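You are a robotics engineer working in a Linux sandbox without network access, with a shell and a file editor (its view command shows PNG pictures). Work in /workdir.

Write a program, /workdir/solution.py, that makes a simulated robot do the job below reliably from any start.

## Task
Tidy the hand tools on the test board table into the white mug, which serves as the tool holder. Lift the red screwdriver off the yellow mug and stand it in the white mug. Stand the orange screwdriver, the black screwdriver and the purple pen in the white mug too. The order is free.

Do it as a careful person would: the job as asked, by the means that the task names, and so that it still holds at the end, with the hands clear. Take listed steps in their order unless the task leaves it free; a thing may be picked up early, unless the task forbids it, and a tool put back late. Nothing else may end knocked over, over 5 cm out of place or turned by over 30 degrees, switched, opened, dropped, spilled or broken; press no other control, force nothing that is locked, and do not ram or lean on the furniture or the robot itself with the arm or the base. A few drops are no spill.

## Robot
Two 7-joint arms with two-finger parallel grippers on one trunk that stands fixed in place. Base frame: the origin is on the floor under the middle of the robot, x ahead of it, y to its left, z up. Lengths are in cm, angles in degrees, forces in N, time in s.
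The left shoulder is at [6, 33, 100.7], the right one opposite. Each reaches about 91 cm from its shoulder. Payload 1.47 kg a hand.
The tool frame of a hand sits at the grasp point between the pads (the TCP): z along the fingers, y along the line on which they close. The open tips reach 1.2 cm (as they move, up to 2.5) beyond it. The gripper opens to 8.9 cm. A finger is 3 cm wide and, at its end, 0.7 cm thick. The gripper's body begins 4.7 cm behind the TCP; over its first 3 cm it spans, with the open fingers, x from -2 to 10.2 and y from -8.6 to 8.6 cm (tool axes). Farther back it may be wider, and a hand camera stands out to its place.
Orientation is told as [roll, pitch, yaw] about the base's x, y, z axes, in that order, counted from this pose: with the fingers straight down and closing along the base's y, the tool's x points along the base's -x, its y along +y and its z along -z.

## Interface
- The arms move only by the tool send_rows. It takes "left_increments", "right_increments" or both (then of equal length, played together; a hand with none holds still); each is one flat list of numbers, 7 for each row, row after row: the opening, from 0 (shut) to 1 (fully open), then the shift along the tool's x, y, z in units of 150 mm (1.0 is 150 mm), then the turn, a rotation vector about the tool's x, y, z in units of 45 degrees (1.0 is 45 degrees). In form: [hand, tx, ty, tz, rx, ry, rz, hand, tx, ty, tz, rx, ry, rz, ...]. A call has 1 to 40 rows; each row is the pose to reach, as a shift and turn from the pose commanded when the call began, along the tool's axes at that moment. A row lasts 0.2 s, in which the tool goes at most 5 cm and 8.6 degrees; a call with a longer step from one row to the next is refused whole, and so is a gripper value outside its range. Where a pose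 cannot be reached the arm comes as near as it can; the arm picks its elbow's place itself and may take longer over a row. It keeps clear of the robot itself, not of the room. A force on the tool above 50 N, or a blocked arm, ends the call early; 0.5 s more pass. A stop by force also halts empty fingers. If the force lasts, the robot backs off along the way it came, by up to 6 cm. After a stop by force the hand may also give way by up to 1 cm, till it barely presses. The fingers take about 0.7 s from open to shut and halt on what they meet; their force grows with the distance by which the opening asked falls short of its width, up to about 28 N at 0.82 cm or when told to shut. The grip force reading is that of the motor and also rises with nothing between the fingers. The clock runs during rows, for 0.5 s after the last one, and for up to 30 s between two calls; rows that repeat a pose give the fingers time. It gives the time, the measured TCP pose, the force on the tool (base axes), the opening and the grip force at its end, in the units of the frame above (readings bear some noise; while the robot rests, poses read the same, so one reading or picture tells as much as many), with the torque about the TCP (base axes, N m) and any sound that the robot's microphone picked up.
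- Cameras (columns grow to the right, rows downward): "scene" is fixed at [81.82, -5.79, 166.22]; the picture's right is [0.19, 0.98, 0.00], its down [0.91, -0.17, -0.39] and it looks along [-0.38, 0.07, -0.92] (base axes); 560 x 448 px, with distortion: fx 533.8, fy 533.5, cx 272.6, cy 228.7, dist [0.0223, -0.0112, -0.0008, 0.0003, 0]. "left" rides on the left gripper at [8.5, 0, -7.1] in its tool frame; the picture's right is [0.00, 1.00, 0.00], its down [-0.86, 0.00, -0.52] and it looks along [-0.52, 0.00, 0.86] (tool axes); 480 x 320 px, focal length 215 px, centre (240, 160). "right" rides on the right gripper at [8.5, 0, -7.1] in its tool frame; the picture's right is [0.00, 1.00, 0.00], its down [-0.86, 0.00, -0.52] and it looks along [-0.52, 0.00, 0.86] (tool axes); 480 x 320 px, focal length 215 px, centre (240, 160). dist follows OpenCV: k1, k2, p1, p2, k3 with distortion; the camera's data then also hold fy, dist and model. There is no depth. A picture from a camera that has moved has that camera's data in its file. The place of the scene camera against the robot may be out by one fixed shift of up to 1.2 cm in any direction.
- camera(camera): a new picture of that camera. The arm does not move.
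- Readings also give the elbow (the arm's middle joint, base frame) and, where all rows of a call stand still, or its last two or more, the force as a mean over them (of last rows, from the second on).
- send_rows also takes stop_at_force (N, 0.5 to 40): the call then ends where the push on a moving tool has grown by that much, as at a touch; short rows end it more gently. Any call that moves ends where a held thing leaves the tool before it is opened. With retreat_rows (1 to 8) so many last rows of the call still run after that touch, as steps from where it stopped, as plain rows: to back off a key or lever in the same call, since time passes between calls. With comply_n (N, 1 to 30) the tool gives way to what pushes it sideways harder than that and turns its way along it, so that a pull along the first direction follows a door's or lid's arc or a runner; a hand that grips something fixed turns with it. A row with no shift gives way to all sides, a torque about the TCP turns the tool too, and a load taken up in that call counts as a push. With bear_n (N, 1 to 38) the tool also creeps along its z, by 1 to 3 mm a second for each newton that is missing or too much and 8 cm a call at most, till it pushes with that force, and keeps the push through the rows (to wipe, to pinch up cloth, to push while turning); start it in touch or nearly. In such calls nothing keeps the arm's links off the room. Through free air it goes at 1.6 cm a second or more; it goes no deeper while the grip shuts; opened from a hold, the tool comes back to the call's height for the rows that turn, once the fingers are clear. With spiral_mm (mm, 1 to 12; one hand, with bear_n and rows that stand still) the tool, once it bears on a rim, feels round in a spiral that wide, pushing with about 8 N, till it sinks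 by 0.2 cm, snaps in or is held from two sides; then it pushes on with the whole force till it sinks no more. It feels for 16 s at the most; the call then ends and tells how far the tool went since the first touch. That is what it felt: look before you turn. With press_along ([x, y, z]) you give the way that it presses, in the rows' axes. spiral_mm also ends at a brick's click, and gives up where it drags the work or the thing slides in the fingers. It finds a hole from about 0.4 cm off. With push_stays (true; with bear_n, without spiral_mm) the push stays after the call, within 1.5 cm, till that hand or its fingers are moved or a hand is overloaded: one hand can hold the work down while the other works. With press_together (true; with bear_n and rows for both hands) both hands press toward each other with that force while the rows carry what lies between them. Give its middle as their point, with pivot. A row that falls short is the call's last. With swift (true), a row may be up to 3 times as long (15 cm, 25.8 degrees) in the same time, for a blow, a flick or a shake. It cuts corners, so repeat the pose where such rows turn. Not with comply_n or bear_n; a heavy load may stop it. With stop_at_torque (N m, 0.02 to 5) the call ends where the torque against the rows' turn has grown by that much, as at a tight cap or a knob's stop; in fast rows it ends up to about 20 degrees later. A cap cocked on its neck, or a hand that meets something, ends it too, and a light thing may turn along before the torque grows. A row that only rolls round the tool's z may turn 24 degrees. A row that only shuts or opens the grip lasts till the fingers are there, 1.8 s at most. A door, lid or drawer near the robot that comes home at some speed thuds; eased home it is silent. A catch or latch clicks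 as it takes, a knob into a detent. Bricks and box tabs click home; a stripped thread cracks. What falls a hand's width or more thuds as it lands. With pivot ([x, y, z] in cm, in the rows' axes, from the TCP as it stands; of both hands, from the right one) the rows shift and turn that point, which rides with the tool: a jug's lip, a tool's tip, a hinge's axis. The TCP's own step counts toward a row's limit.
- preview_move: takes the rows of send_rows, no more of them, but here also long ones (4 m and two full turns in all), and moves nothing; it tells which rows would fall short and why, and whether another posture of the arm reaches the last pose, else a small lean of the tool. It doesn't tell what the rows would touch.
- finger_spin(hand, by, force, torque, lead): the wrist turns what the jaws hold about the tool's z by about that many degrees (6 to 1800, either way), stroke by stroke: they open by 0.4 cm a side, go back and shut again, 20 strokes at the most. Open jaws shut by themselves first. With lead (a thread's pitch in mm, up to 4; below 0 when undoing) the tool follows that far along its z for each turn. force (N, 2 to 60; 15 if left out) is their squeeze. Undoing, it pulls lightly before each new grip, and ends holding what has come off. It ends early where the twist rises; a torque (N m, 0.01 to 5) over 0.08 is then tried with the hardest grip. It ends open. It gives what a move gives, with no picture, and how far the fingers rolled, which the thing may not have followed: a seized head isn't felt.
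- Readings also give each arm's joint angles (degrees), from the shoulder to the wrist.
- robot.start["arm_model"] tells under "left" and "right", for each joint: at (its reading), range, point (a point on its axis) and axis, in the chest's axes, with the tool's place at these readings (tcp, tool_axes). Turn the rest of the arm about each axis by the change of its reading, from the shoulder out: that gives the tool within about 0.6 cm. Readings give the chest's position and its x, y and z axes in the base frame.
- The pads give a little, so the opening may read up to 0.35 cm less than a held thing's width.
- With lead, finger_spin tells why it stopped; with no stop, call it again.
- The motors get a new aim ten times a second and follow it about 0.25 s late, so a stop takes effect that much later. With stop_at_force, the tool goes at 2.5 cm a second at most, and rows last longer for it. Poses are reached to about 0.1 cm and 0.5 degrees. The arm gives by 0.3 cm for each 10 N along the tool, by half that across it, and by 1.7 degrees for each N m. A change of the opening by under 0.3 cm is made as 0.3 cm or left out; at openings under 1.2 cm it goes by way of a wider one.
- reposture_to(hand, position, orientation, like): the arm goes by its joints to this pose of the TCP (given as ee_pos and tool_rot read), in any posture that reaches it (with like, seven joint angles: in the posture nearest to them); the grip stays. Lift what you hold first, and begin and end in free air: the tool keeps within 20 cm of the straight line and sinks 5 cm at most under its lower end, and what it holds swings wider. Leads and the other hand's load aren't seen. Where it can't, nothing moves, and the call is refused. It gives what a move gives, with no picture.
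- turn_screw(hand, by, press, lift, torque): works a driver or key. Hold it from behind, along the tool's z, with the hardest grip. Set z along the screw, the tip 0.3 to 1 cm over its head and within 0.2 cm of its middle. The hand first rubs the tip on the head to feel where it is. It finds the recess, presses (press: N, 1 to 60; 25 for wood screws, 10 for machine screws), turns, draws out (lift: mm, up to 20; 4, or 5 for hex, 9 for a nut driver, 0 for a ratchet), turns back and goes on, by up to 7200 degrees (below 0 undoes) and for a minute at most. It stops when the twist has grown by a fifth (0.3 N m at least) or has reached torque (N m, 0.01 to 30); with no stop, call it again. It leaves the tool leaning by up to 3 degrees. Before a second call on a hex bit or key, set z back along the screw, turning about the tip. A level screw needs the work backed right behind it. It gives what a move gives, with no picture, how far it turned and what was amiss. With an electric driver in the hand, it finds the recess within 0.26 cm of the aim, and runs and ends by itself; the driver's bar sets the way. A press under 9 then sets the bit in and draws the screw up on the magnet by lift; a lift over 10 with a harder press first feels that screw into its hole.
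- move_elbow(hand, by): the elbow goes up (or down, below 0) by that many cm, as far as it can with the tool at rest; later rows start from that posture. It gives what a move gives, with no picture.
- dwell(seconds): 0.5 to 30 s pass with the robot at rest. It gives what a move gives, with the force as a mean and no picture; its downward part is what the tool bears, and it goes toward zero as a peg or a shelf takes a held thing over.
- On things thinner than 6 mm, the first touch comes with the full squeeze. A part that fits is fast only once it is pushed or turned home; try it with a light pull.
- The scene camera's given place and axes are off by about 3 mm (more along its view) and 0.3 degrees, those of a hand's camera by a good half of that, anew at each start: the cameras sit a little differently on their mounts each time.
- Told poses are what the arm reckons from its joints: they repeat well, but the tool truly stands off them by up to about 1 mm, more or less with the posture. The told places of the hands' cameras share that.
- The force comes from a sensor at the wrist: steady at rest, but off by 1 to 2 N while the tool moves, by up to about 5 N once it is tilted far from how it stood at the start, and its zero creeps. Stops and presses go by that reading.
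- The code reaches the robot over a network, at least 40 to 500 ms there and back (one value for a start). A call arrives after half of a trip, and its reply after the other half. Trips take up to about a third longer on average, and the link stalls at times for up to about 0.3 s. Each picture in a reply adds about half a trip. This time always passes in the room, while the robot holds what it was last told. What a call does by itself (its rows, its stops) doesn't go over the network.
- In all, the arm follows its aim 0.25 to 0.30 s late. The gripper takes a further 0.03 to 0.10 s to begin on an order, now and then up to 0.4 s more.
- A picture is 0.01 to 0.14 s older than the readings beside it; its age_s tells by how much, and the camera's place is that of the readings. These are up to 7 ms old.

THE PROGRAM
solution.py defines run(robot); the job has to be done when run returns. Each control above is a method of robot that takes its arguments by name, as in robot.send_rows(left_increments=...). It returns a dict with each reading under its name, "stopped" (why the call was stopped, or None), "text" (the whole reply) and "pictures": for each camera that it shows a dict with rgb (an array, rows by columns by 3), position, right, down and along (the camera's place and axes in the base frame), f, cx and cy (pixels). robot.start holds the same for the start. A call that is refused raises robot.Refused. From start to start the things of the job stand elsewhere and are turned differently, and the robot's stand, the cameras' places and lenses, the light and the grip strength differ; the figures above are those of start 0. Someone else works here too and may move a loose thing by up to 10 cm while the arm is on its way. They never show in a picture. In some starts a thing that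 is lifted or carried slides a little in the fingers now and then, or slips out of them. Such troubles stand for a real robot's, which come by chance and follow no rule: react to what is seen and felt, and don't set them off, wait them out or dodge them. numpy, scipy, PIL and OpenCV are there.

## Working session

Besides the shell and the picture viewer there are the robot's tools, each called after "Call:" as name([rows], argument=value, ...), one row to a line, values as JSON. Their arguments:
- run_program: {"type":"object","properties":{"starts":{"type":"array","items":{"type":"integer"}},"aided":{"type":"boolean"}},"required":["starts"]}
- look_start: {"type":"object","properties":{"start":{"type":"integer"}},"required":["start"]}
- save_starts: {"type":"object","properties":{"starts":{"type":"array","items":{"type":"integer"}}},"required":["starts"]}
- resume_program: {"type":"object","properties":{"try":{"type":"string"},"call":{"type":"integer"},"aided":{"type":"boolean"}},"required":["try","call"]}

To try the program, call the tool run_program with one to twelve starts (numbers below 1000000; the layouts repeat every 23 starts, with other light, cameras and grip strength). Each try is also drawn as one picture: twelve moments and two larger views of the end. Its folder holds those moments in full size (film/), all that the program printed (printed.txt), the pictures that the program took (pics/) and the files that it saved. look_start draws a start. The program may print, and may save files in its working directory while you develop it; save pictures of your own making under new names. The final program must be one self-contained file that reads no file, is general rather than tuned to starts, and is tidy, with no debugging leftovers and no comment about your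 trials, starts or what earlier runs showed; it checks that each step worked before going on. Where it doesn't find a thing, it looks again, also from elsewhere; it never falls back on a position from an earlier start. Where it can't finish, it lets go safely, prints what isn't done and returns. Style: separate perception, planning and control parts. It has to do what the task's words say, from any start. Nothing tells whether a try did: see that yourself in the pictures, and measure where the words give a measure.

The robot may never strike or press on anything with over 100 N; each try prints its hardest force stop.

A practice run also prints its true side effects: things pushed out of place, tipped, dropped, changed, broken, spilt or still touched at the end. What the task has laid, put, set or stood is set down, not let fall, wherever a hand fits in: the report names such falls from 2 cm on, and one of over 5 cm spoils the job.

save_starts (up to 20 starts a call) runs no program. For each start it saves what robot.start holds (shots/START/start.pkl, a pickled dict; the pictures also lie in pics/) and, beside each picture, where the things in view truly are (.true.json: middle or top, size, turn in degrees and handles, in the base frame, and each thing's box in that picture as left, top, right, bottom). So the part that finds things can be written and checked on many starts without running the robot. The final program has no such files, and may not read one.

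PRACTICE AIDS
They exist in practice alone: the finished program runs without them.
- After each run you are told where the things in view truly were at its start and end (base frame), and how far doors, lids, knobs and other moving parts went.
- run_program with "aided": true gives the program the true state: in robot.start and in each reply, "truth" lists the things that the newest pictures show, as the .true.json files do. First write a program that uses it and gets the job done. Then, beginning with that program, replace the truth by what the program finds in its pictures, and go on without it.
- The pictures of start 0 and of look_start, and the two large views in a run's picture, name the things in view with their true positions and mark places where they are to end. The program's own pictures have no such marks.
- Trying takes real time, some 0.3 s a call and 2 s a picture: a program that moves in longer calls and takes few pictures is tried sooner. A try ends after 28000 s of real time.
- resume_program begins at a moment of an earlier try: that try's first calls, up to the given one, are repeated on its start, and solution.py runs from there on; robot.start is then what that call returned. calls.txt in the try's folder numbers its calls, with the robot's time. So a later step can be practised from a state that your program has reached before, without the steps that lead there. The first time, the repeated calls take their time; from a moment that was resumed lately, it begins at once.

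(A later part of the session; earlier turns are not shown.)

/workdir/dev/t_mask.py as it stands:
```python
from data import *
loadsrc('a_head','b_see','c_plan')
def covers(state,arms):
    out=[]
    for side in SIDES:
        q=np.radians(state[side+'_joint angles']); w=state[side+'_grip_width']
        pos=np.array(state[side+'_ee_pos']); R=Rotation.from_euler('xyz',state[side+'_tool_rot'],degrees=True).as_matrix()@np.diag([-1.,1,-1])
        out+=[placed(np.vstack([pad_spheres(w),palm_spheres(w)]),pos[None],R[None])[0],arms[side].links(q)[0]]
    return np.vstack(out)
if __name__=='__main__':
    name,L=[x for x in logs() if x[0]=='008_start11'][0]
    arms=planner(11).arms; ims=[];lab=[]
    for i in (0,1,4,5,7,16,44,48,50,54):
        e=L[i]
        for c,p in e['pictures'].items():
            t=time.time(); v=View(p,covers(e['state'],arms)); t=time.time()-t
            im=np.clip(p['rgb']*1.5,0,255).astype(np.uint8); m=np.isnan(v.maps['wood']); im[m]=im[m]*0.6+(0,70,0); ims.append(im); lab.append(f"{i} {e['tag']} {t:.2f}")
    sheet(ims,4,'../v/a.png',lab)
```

```bash
cd /workdir/dev; cat inject.py spy.py t_drop.py t_fail2.py rp.py; cat tr.sh
```

```text
# dev only: stand-ins for disturbances, to exercise the recovery paths
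_done=set(); _rng=np.random.default_rng(); _order=list(TOOLS); _rng.shuffle(_order)
_kind=dict(zip(_order,('mug','drop','tool','mug2')))
def _once(key):
    if key in _done: return False
    _done.add(key); return True
def _free_shift(job,pts_of,skip,lo=4):
    w=job.world; bare=job.watch.bare()
    for _ in range(500):
        sh=_rng.uniform(lo,10)*heading(_rng.uniform(0,7)); pts=pts_of(sh)
        things=[t for t in [w.panel,*w.mugs.values(),*w.tools.values()] if t is not skip and not(isinstance(t,Tool) and w.stands(t.name))]
        if min(t.distance(pts).min() for t in things)>2.5 and w.table.depth(pts).min()>0: return sh
    return np.zeros(3)
_stands=Planner.stands
def _stands2(self,world,side,hold,like,count=3):
    job=Planner.job
    if job.hold and count==1 and _in.stack(0)[1].function=='stand' and _kind[hold.tool.name].startswith('mug') and _once(hold.tool.name):
        m=world.mugs['white']; sh=_free_shift(job,lambda sh:m.floor+sh+UP+m.shape.radius*heading(np.arange(12)*np.pi/6),m,2.5)
        for n,t in world.tools.items():
            if m.holds(t): world.tools[n]=replace(t,tip=t.tip+sh)
        m.xy=m.xy+sh[:2]; _say('   !INJECT mug',sh)
    return _stands(self,world,side,hold,like,count)
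Planner.stands=_stands2
_errand=Planner.errand
def _errand2(self,world,name,bare):
    if _kind[name]=='tool' and _once(name):
        t=world.tools[name]; sh=_free_shift(Planner.job,lambda sh:t.at(np.arange(15.))+sh,t)
        world.tools[name]=replace(t,tip=t.tip+sh); _say('   !INJECT tool',name,sh)
    if name=='black' and _kind[name]!='tool' and _once('shaft'):
        holds=Planner.holds; Planner.holds=staticmethod(lambda tool,any_lean=False:[h for h in holds(tool,any_lean) if h.width<.5 or not any_lean])
        r=self.relay(world,world.tools[name],bare); Planner.holds=staticmethod(holds); _say('   !INJECT shaft',bool(r))
        if r: return r[1:]
    return _errand(self,world,name,bare)
Planner.errand=_errand2
_swing=Hands.swing
def _swing2(self,side,q,poses):
    job=Planner.job; r=_swing(self,side,q,poses)
    if job.hold and _kind[job.hold.tool.name]=='drop' and _rng.random()<.5 and _once(job.hold.tool.name):
        _say('   !INJECT drop',job.hold.tool.name,self.pose(side)[0]); self.jaws(side,3.0); self.jaws(side,0.0)
    return r
Hands.swing=_swing2
_init=Job.__init__
def _init2(self,robot):
    _init(self,robot); Planner.job=self
Job.__init__=_init2


import pickle as _pk, time as _tm, inspect as _in, copy as _cp, traceback as _tb
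_T=[]
def _say(*a):
    _T.append(' '.join(str(x) for x in a))
def _stack():
    return '.'.join(f.function for f in _in.stack(0)[::-1] if f.function in('survey','approach','pick','stand','insert','seek','lay_down','set_aside','fetch','check_hold'))
def _plain(w):
    return dict(mugs={n:(m.xy.copy(),m.handle) for n,m in w.mugs.items()},tools={n:(t.tip.copy(),t.axis.copy()) for n,t in w.tools.items()},
                panel=w.panel and (w.panel.xy.copy(),w.panel.yaw),table=w.table and (w.table.inward,w.table.front))
class Spy:
    """dev only: records calls, pictures and truth"""
    def __init__(s,robot):
        s.r=robot; s.start=robot.start; s.Refused=robot.Refused; s.state=dict(robot.start); s.log=[]; s.n=0; s.job=None
        s.log.append(dict(tag='start',n=0,pictures=robot.start['pictures'],state={k:v for k,v in s.state.items() if k not in('pictures','text','truth')},truth=robot.start.get('truth')))
    def __getattr__(s,name):
        f=getattr(s.r,name)
        def call(**k):
            try: r=f(**k)
            except s.r.Refused as x:
                _say('   !REFUSED',name,x,s.state.get(str(k.get('hand'))+'_joint angles'),np.round(k.get('like',0))); raise
            s.n+=1
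            s.state.update(r)
            if name=='reposture_to':
                dev=np.array(k['like'])-r[k['hand']+'_joint angles']
                if np.abs(dev).max()>8 and (abs(k['like'][1])>12 or np.abs(dev[[1,3,4,5,6]]).max()>8): _say('   !DEV',k['hand'],np.round(k['like']),dev.round())
            if r.get('stopped') and 'as much as was asked' not in r['stopped']: _say('   !STOP',s.n,_stack(),name,r['stopped'][:200])
            for key in r:
                if 'sound' in key or 'heard' in key or 'microphone' in key: _say('   !SOUND',s.n,_stack(),r[key])
            if r.get('pictures'):
                j=s.job
                s.log.append(dict(tag=_stack(),n=s.n,pictures=r['pictures'],state={k:v for k,v in s.state.items() if k not in('pictures','text','truth','arm_model')},truth=r.get('truth'),
                                  before=_plain(j.world),hold=j.hold and (j.side,j.hold.tool.name,j.hold.tool.tip,j.hold.tool.axis)))
            return r
        return call
def _fmt(x):
    if isinstance(x,Stop):
        a=x.hold.tool.axis
        return f"<{x.tool.name} {x.side} b{np.degrees(np.arctan2(a[2],a[0])):.0f} c{x.cost:.1f} tip{x.tool.tip} ax{x.tool.axis}>"
    if isinstance(x,(tuple,list)): return '('+' '.join(_fmt(y) for y in x)+')'
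    if isinstance(x,set): return '{'+''.join(sorted(n[0] for n in x))+'}'
    if isinstance(x,float): return f'{x:.2f}'
    return str(x)
def _wrap(cls,name,spy,args=True,only_bad=False):
    f=getattr(cls,name)
    def g(self,*a,**k):
        before=_cp.deepcopy(spy.job.world) if name=='look' else None
        r=f(self,*a,**k); extra=''
        if name=='look':
            w=spy.job.world; spy.log[-1].update(after=_plain(w),seen=r); extra=f'#{len(spy.log)-1}'
            for n,t in w.tools.items():
                d=t.offset(before.tools[n]) if n in before.tools else 99
                if d>1.0 and not (w.stands(n) and before.stands(n)): extra+=f' {n}>{d:.1f} {t.tip}{t.axis}'
            for n,m in w.mugs.items():
                d=np.linalg.norm(m.xy-before.mugs[n].xy) if n in before.mugs else 99
                if d>0.6: extra+=f' {n}>{d:.1f} {m.xy}'
        if name=='pick': extra=f"w{spy.job.hands.width(a[0].side)}"
        if not(only_bad and r): _say(spy.n,f"t{spy.state['time']:.0f}",_stack().replace('fetch.',''),'|',name,_fmt(a) if args is True else _fmt(a[:args]),'->',_fmt(r),extra)
        return r
    setattr(cls,name,g)
def run(robot):
    spy=Spy(robot); t0=_tm.time()
    np.set_printoptions(precision=2,suppress=True,linewidth=170)
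    for n,a,b in(('look',1,0),('touch_down',0,0),('pick',0,0),('insert',True,0),('lay_down',True,0),('seek',1,1),('follow',1,1),('lower',0,1),('aim',1,1),('survey',0,0),('check_hold',0,0)):
        if hasattr(Job,n): _wrap(Job,n,spy,a,b)
    _wrap(Planner,'errand',spy,0); _wrap(Planner,'refit',spy,0,True)
    try:
        spy.job=job=Job(spy)
        print('left over',job.run(),'calls',spy.n,'real',round(_tm.time()-t0),'flags',sum('!' in l for l in _T))
    except Exception:
        _say(_tb.format_exc()); raise
    finally:
        _pk.dump(spy.log,open('log.pkl','wb')); open('trace.txt','w').write('\n'.join(_T)+'\n')
from rp import *
from multiprocessing import Pool
import copy as cp, time
def _plain(w):
    return dict(mugs={n:(m.xy.copy(),m.handle) for n,m in w.mugs.items()},tools={n:(t.tip.copy(),t.axis.copy()) for n,t in w.tools.items()},
                panel=w.panel and (w.panel.xy.copy(),w.panel.yaw),table=w.table and (w.table.inward,w.table.front))
def cases():
    """one logged run per layout: its world late in the job, with one tool dropped at random"""
    seen=set(); out=[]
    for f in sorted(glob.glob('/workdir/runs/0*/log.pkl'))[::-1]:
        run=f.split('/')[-2]; lay=int(run.split('start')[1])%23
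        if run[:3]<'009' or lay in seen: continue
        seen.add(lay); L=getlog(run)
        for e in L[2:]: e.setdefault('after',e['before'])
        W=watch_of(L,len(L)-1); w0=world_of(L[1]['after']); rng=np.random.default_rng(lay)
        for k in range(12):
            w=cp.deepcopy(W.world); n=list(TOOLS)[k%4]
            for m in list(TOOLS)[k%4+1:]: w.tools[m]=w0.tools[m]
            for _ in range(300):
                a=rng.uniform(); mid=a*w0.tools[n].at(8.)+(1-a)*w.mugs['white'].floor+rng.normal(0,7,3); mid[2]=TABLE_Z+TOOLS[n].radius
                ax=heading(rng.uniform(0,7)); t=Tool(n,mid+8*ax,ax); pts=t.at(np.linspace(0,14.5,16))
                if min(x.distance(pts).min() for x in [w.panel,*w.mugs.values(),*w.without(n).tools.values()])>1.0 and w.table.depth(mid)>2 and w.table.depth(pts).max()<TABLE_DEPTH-1 and np.linalg.norm(mid[:2]-w.mugs['white'].xy)>5: break
            w.tools[n]=t; out.append((run,k,n,_plain(w),W.wood,{kk:L[0]['state'][kk] for kk in('arm_model','chest position','chest axes')}))
    return out
def setup(c):
    run,k,n,p,wood,st=c; W=Watch(); W.world=world_of(p); W.wood=wood
    return W,Planner(arms_of([dict(state=st)]),{s:PARKED for s in SIDES})
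def one(c):
    run,k,n=c[:3]; W,P=setup(c); w=W.world; log=''; t0=time.time()
    for _ in range(5):
        r=P.errand(w,n,W.bare())
        if not r:
            G=[g for side,h in product(SIDES,P.holds(w.tools[n],True)) for g in P.grasps(w,w.tools[n],side,h,count=1)]
            log+=f'FAIL grasps {len(G)}'; break
        g,p=r
        if w.mugs['white'].holds(p.tool): log+='in'; break
        w.tools[n]=p.tool; log+='~'
    else: log+='FAIL loop'
    return f'{run} {k} {n} {log} {time.time()-t0:.0f}s'
if __name__=='__main__':
    cv2.setNumThreads(1)
    import os
    if not os.path.exists('/tmp/drops.pkl'): pickle.dump(cases(),open('/tmp/drops.pkl','wb'))
    C=pickle.load(open('/tmp/drops.pkl','rb'))
    if len(sys.argv)>1: F=[tuple(l.split()[:2]) for l in open(sys.argv[1]) if 'FAIL' in l]; C=[c for c in C if (c[0],str(c[1])) in F]
    with Pool(2) as P:
        for o in P.imap(one,C): print(o,flush=True)
from rp import *
import time
for f in sorted(glob.glob('/tmp/fail_*.pkl')):
    s,todo,p=pickle.load(open(f,'rb')); w=world_of(p); d=load(s); P=planner(s)
    V={c:View(p,covers(d,P.arms)) for c,p in d['pictures'].items()}
    W=Watch(); W.furnish(list(V.values())); W.update(V['scene'],TOOLS); W.world=w; t=time.time()
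    r=P.errand(w,todo[0],W.bare()); t=time.time()-t
    print(f,round(t,1),r and [(x.side,round(np.degrees(np.arctan2(x.hold.tool.axis[2],x.hold.tool.axis[0]))),x.hold.width,x.hold.tool.tip,round(x.cost,1)) for x in r])
from t_mask import *
loadsrc('a_head','b_see','c_plan')
np.set_printoptions(precision=2,suppress=True,linewidth=170)
D=lambda q:np.degrees(q).round().astype(int)
def getlog(run): return pickle.load(open(glob.glob(f'/workdir/runs/*{run}/log.pkl')[0],'rb'))
def arms_of(L):
    d=L[0]['state']; return {h:Arm(d['arm_model'][h],np.array(d['chest position']),d['chest axes']) for h in SIDES}
def pose_of(st,side): return np.array(st[side+'_ee_pos']),Rotation.from_euler('xyz',st[side+'_tool_rot'],degrees=True).as_matrix()@np.diag([-1.,1,-1])
def world_of(p):
    return World(p['table'] and Table(*p['table']),p['panel'] and Panel(*p['panel']),{n:Mug(n,m[0].copy(),m[1]) for n,m in p['mugs'].items()},{n:Tool(n,*t) for n,t in p['tools'].items()})
def held_of(e): return e.get('hold') and Tool(*e['hold'][1:])
def view_of(e,arms,cam=None,mask=True):
    cam=cam or list(e['pictures'])[0]; c=covers(e['state'],arms)
    if mask and e.get('hold'): c=np.vstack([c,held_of(e).moved(*pose_of(e['state'],e['hold'][0])).spheres()])
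    return View(e['pictures'][cam],c)
def planner_of(e,arms): return Planner(arms,{s:np.radians(e['state'][s+'_joint angles']) for s in SIDES})
def watch_of(L,upto):
    """the watch after log entry upto, with the logged world"""
    arms=arms_of(L); W=Watch(); W.world=world_of(L[1]['before'])
    for i in range(upto+1):
        w=world_of(L[i].get('after') or L[1]['before']); v=view_of(L[i],arms,'scene' if i==0 else None)
        grid=table_grid(w.table,CELL,TABLE_Z); wood=v.sample('bare',grid); clear=sight_gap(v,w,grid); W.wood=np.where((wood>.5)&(clear>0)|(wood<.5)&(clear>5)&(unit(v.eye-grid)[...,2]>.6),wood,W.wood)
    W.world=w; return W
COL=dict(red=(255,0,0),orange=(255,160,0),black=(0,255,255),purple=(255,0,255))
def draw(e,arms,z=1,centre=None,size=360,world=None,cam=None):
    cam=cam or list(e['pictures'])[0]; v=View(e['pictures'][cam],[]); w=world or world_of(e['after'])
    im=cv2.resize(e['pictures'][cam]['rgb'],None,fx=z,fy=z,interpolation=cv2.INTER_CUBIC)
    P=lambda p:np.clip(np.nan_to_num((v.project(p)+.5)*z,nan=-99),-9999,9999).astype(int)
    for n,t in list(w.tools.items())+([(e['hold'][1],held_of(e).moved(*pose_of(e['state'],e['hold'][0])))] if e.get('hold') else []):
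        for p in P(t.at(np.array([0,*t.shape.coloured,t.shape.middle]))): cv2.circle(im,tuple(p),2,COL[n],-1)
    for m in w.mugs.values():
        for p in P(m.rim+m.shape.radius*heading(np.arange(12)*np.pi/6)): cv2.circle(im,tuple(p),1,(0,255,0),-1)
    if centre is not None:
        c=P(centre); h=size//2; im=np.pad(im,((size,size),(size,size),(0,0))); c=np.clip(c+size,h,np.array(im.shape[1::-1])-h); im=im[c[1]-h:c[1]+h,c[0]-h:c[0]+h]
    return np.ascontiguousarray(im)
#!/bin/bash
# compact trace
for d in "$@"; do echo "== $d"; python - $d <<'P'
import sys,re,glob
for f in sorted(glob.glob(f'/workdir/runs/*{sys.argv[1]}/trace.txt')):
    out=[]
    for l in open(f):
        l=l.rstrip()
        if '| lower' in l or '| survey () -> True' in l: continue
        m=re.match(r'(\d+) t\d+ (\S*) \| (\w+) (.*?) -> (.*)',l)
        if not m: out.append('\n'+l[:170]+'\n'); continue
        n,ctx,f,a,r=m.groups()
        if f=='errand':
            g=re.findall(r'<(\w+) (\w+) (b\S+) c(\S+) tip\[(.*?)\]',r)
            out.append(f"\n[{n}] "+(f"{g[0][0]} {g[0][1][0]} {g[0][2]} c{g[0][3]}+{g[1][3]}"+(' RELAY' if float(g[1][4].split()[2])!=73.6 else '') if g else 'NOPLAN'))
        elif f=='look':
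            ch=' '.join(x for x,d in re.findall(r'(\w+>([\d.]+))',r) if float(d)>2.0)
            out.append(ctx.split('.')[-1][:2]+('S' if 'scene' in a else '')+r.split()[0]+r.split()[1]+(' '+ch.upper() if ch else ''))
        elif f=='touch_down': out.append('T'+('' if 'True' in r else 'free')+re.findall(r'[-\d.]+',r)[-1])
        elif f=='pick': out.append(r.replace('True ','').replace('False','PICKFAIL'))
        elif f in('insert','lay_down'): out.append(f+('' if 'True' in r else ' FAIL'))
        else: out.append(f.upper()+':'+r.strip())
    print(' '.join(out).replace('\n ','\n').strip())
P
done
```

```bash
cd /workdir/dev; export OMP_NUM_THREADS=1; cat t_see.py; cat t_fail.py; tail -3 /tmp/drop0.txt; cp -r ../src /workdir/src_bak_013
```

```text
from t_mask import *
loadsrc('a_head','b_see','c_plan')
import warnings; warnings.simplefilter('error',RuntimeWarning)
from multiprocessing import Pool
np.set_printoptions(precision=1,suppress=True,linewidth=190)
def wrap(a,p=360): return (np.degrees(a)+p/2)%p-p/2
def one(s):
    d=load(s); w=true_world(s); arms=planner(s).arms; t0=time.time()
    V={c:View(p,covers(d,arms)) for c,p in d['pictures'].items()}
    T=find_table(list(V.values())); t1=time.time()
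    P,ps=find_panel(list(V.values()),T); t2=time.time()
    out=f"{s:2d} T {wrap(np.arctan2(T.inward[1],T.inward[0])-np.arctan2(w.table.inward[1],w.table.inward[0])):4.1f} {T.depth(w.mugs['yellow'].floor):4.1f} P {np.linalg.norm(P.xy-w.panel.xy):4.1f} {wrap(P.yaw-w.panel.yaw,180):3.0f} {ps:.2f}"
    W=World(T,P)
    for n in MUGS:
        m,sc=find_mug(V['scene'],n,T); W.mugs[n]=m
        out+=f" {n[0]} {np.linalg.norm(m.xy-w.mugs[n].xy):4.1f} {'None' if m.handle is None else '%4.0f'%wrap(m.handle-w.mugs[n].handle)} {sc:.2f}"
    t3=time.time()
    for n in TOOLS:
        f=sorted(tool_candidates(V['scene'],n,W),key=lambda x:-x[1]); t,sc=f[0]
        out+=f" |{n[0]} {t.offset(w.tools[n]):4.1f} {sc:.2f}/{f[1][1]:.2f}"
    return out+f' {time.time()-t3:.1f}'
if __name__=='__main__':
    cv2.setNumThreads(1)
    with Pool(2) as P:
        for o in P.imap(one,[int(a) for a in sys.argv[1:]] or starts()): print(o)
from t_drop import *
def sketch(w,n,extra=()):
    c=w.tools[n].at(8.)
    X,Y=np.meshgrid(np.arange(-17,17,.16)+c[0],np.arange(-17,17,.16)+c[1],indexing='ij'); im=np.zeros((*X.shape,3),np.uint8)
    G=lambda z:np.stack([X,Y,np.full_like(X,z)],-1)
    im[(w.table.depth(G(73))>0)&(w.table.depth(G(73))<TABLE_DEPTH)]=(90,60,30)
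    im[w.panel.distance(G(80))<=0]=128
    for m in w.mugs.values(): im[m.distance(G(79))<0.08]=(255,255,255*(m.name=='white'))
    for m,t in w.tools.items(): im[t.distance(G(73.7))<0.1]=COL[m]
    px=lambda p:tuple(((p[:2]-c[:2]+17)/.16)[::-1].astype(int))
    for a,b in extra: cv2.arrowedLine(im,px(a),px(b),(0,255,0),1)
    im[-1]=im[:,-1]=255
    return im
if __name__=='__main__':
    C=pickle.load(open('/tmp/drops.pkl','rb')); F=[tuple(l.split()[:2]) for l in open(sys.argv[1]) if 'FAIL' in l]; C=[c for c in C if (c[0],str(c[1])) in F]
    sheet([sketch(world_of(c[3]),c[2]) for c in C],8,'/workdir/v/a.png',[f'{c[0][9:]}.{c[1]} {c[2][0]} {world_of(c[3]).tools[c[2]].at(8.)[:2].round().astype(int)}' for c in C])
009_start55 9 orange FAIL grasps 0 1s
009_start55 10 black ~in 2s
009_start55 11 purple in 0s
```

```bash
cd /workdir/dev; export OMP_NUM_THREADS=1; sed -i 's/m,sc=find_mug(V\[.scene.\],n,T); W.mugs\[n\]=m/m,sc=find_mug(V["scene"],n,T); W.mugs[n]=m; hm=handle_match(V["scene"],m); m.handle=BEARINGS[hm.argmax()] if hm.max()>.2 else None/' t_see.py; time python t_see.py; python t_fail.py /tmp/drop0.txt
```

```text
 0 T -0.3  9.6 P  0.8  -0 0.60 w  0.6    1 0.60 y  0.5    1 0.43 |r  0.6 0.77/0.60 |o  0.6 0.73/0.54 |b  0.5 0.59/0.40 |p  0.6 0.84/0.64 2.8
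 2 T  0.2  8.2 P  0.4   0 0.59 w  0.2   -1 0.58 y  0.1    2 0.42 |r  0.2 0.84/0.64 |o  0.1 0.80/0.62 |b  0.2 0.77/0.57 |p  0.1 0.83/0.58 2.6
 3 T -1.0  9.4 P  0.2  -1 0.79 w  0.1   -1 0.63 y  0.2    5 0.39 |r  0.2 0.74/0.58 |o  0.2 0.74/0.57 |b  0.1 0.60/0.44 |p  0.3 0.86/0.58 3.0
 4 T -0.6  9.3 P  0.3  -1 0.72 w  0.2   -1 0.59 y  0.2    5 0.37 |r  0.3 0.65/0.52 |o  0.6 0.54/0.42 |b  0.3 0.52/0.38 |p  0.2 0.81/0.57 2.8
 6 T  1.5  9.7 P  0.6  -1 0.69 w  0.3    1 0.56 y  0.2    1 0.41 |r  0.3 0.76/0.64 |o  0.3 0.71/0.55 |b  0.3 0.68/0.51 |p  0.4 0.90/0.64 3.1
 8 T -1.0 10.4 P  0.9   2 0.70 w  0.8    2 0.59 y  1.3    5 0.40 |r  1.2 0.77/0.66 |o  1.1 0.82/0.62 |b  0.9 0.69/0.51 |p  1.0 0.88/0.60 2.8
 9 T -0.3  9.2 P  0.5  -0 0.49 w  0.8    1 0.60 y  0.7    1 0.41 |r  0.7 0.72/0.61 |o  0.7 0.79/0.63 |b  0.7 0.68/0.56 |p  0.7 0.86/0.69 2.7
10 T -0.5  9.9 P  0.7  -3 0.70 w  0.5    1 0.52 y  0.6    1 0.38 |r  0.9 0.72/0.60 |o  0.7 0.74/0.59 |b  0.7 0.70/0.54 |p  0.6 0.86/0.62 3.0
11 T  0.4  9.3 P  0.4  -2 0.72 w  1.3    0 0.61 y  1.1    2 0.41 |r  1.1 0.78/0.64 |o  1.3 0.72/0.56 |b  1.3 0.75/0.60 |p  1.5 0.84/0.59 2.9
12 T -0.1  8.9 P  0.4   1 0.63 w  0.1    2 0.60 y  0.1    2 0.38 |r  0.2 0.84/0.67 |o  0.3 0.83/0.66 |b  0.1 0.65/0.48 |p  0.1 0.71/0.60 2.9
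13 T -0.8  9.2 P  0.6   2 0.60 w  0.6    1 0.59 y  0.5    1 0.42 |r  0.6 0.69/0.59 |o  0.6 0.72/0.58 |b  0.6 0.59/0.43 |p  0.7 0.86/0.64 2.9
14 T  0.4 10.2 P  0.7   3 0.76 w  1.2    2 0.55 y  1.6    1 0.35 |r  1.7 0.71/0.56 |o  1.5 0.74/0.56 |b  1.4 0.70/0.48 |p  1.5 0.87/0.63 2.9
15 T -0.1 17.8 P  0.8 -12 0.47 w  0.8    4 0.43 y  1.0 None 0.29 |r  0.8 0.46/0.39 |o  0.9 0.73/0.62 |b  1.1 0.68/0.55 |p  1.0 0.72/0.62 2.6
16 T  0.3  9.3 P  0.2  -1 0.62 w  0.4    0 0.52 y  0.7    2 0.44 |r  0.5 0.82/0.63 |o  0.5 0.82/0.64 |b  0.5 0.63/0.47 |p  0.5 0.88/0.64 2.7
17 T -0.0  9.3 P  1.0   0 0.48 w  1.5 None 0.51 y  1.6   -2 0.35 |r  1.3 0.74/0.59 |o  1.2 0.62/0.52 |b  1.2 0.64/0.53 |p  1.2 0.85/0.58 2.7
18 T -0.4  9.6 P  0.1  -3 0.74 w  0.4    1 0.57 y  0.1    1 0.43 |r  0.3 0.79/0.63 |o  0.6 0.77/0.60 |b  0.5 0.70/0.51 |p  0.6 0.90/0.64 2.5
19 T  1.5 13.6 P  0.4   4 0.68 w  0.5    1 0.63 y  0.3    2 0.42 |r  0.5 0.78/0.62 |o  0.6 0.82/0.62 |b  0.6 0.70/0.53 |p  0.7 0.87/0.64 3.0
21 T  1.0  9.5 P  0.6   3 0.82 w  0.8    2 0.57 y  0.7    2 0.44 |r  1.0 0.85/0.66 |o  0.9 0.83/0.65 |b  0.9 0.72/0.53 |p  0.9 0.84/0.63 2.8
22 T  0.1 11.6 P  0.9  -2 0.53 w  1.7   -1 0.50 y  1.4    2 0.37 |r  1.3 0.85/0.64 |o  1.7 0.80/0.64 |b  1.6 0.66/0.56 |p  1.5 0.88/0.63 2.8
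23 T  0.0  8.7 P  1.2  -2 0.52 w  1.5    1 0.57 y  1.6    1 0.43 |r  1.3 0.81/0.66 |o  1.3 0.79/0.63 |b  1.3 0.75/0.59 |p  1.1 0.90/0.63 3.3
25 T -0.4  8.7 P  0.5   0 0.77 w  0.8    3 0.57 y  0.6    2 0.36 |r  0.7 0.81/0.62 |o  0.8 0.84/0.62 |b  0.6 0.73/0.57 |p  0.7 0.77/0.53 3.2
26 T -0.9 10.0 P  0.8   1 0.66 w  0.6   -1 0.61 y  0.4    1 0.41 |r  0.7 0.72/0.57 |o  0.8 0.63/0.47 |b  0.6 0.54/0.37 |p  0.7 0.88/0.60 2.9
27 T -0.1  9.3 P  0.4  -1 0.83 w  1.2   -1 0.55 y  1.1    1 0.41 |r  1.1 0.76/0.61 |o  1.1 0.68/0.51 |b  0.8 0.62/0.42 |p  0.8 0.79/0.55 2.9
29 T  0.2 10.0 P  0.8  -4 0.53 w  0.5    1 0.59 y  0.4    1 0.35 |r  0.6 0.72/0.58 |o  0.6 0.72/0.63 |b  0.5 0.67/0.59 |p  0.6 0.83/0.61 3.3
31 T -1.7  9.6 P  0.4  -1 0.68 w  0.7    2 0.52 y  0.7    1 0.43 |r  0.7 0.69/0.59 |o  0.6 0.75/0.60 |b  0.8 0.65/0.53 |p  0.6 0.77/0.60 2.9
32 T -0.1  9.6 P  0.2  -4 0.50 w  0.5    1 0.54 y  0.5    1 0.41 |r  0.6 0.74/0.61 |o  0.5 0.80/0.65 |b  0.6 0.69/0.57 |p  0.6 0.82/0.66 2.8
33 T -0.4  9.0 P  0.2   4 0.74 w  0.5    1 0.63 y  0.7    1 0.46 |r  0.4 0.72/0.59 |o  0.6 0.72/0.58 |b  0.6 0.57/0.45 |p  0.6 0.74/0.55 2.8
34 T  0.2  9.1 P  0.5  -2 0.59 w  0.6    0 0.52 y  0.5   -2 0.33 |r  0.5 0.68/0.60 |o  0.6 0.69/0.61 |b  0.7 0.53/0.43 |p  0.4 0.62/0.57 2.5
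35 T  0.0  8.4 P  0.1  -2 0.84 w  0.4    2 0.55 y  0.4    2 0.41 |r  0.3 0.77/0.66 |o  0.5 0.85/0.67 |b  0.3 0.67/0.55 |p  0.5 0.64/0.59 2.8
36 T -1.0  9.1 P  0.1  -0 0.74 w  0.9    1 0.53 y  0.7    1 0.36 |r  0.5 0.64/0.58 |o  0.6 0.65/0.53 |b  0.4 0.60/0.49 |p  0.6 0.78/0.62 3.0
37 T  0.1 10.1 P  0.6   4 0.73 w  0.7    2 0.58 y  0.7    1 0.39 |r  0.8 0.69/0.58 |o  0.8 0.63/0.50 |b  0.8 0.57/0.45 |p  0.7 0.87/0.62 2.8
38 T  0.9 17.5 P  0.9  -0 0.55 w  1.0    0 0.40 y  0.6   -2 0.29 |r  0.8 0.66/0.60 |o  0.9 0.68/0.61 |b  0.7 0.62/0.56 |p  0.9 0.73/0.61 2.6
39 T  0.4  9.4 P  0.5   1 0.82 w  0.6    0 0.68 y  0.6    2 0.42 |r  0.8 0.78/0.64 |o  0.8 0.61/0.51 |b  0.9 0.60/0.42 |p  0.7 0.85/0.61 2.8
real	1m31.588s
user	2m49.973s
sys	0m1.955s
```

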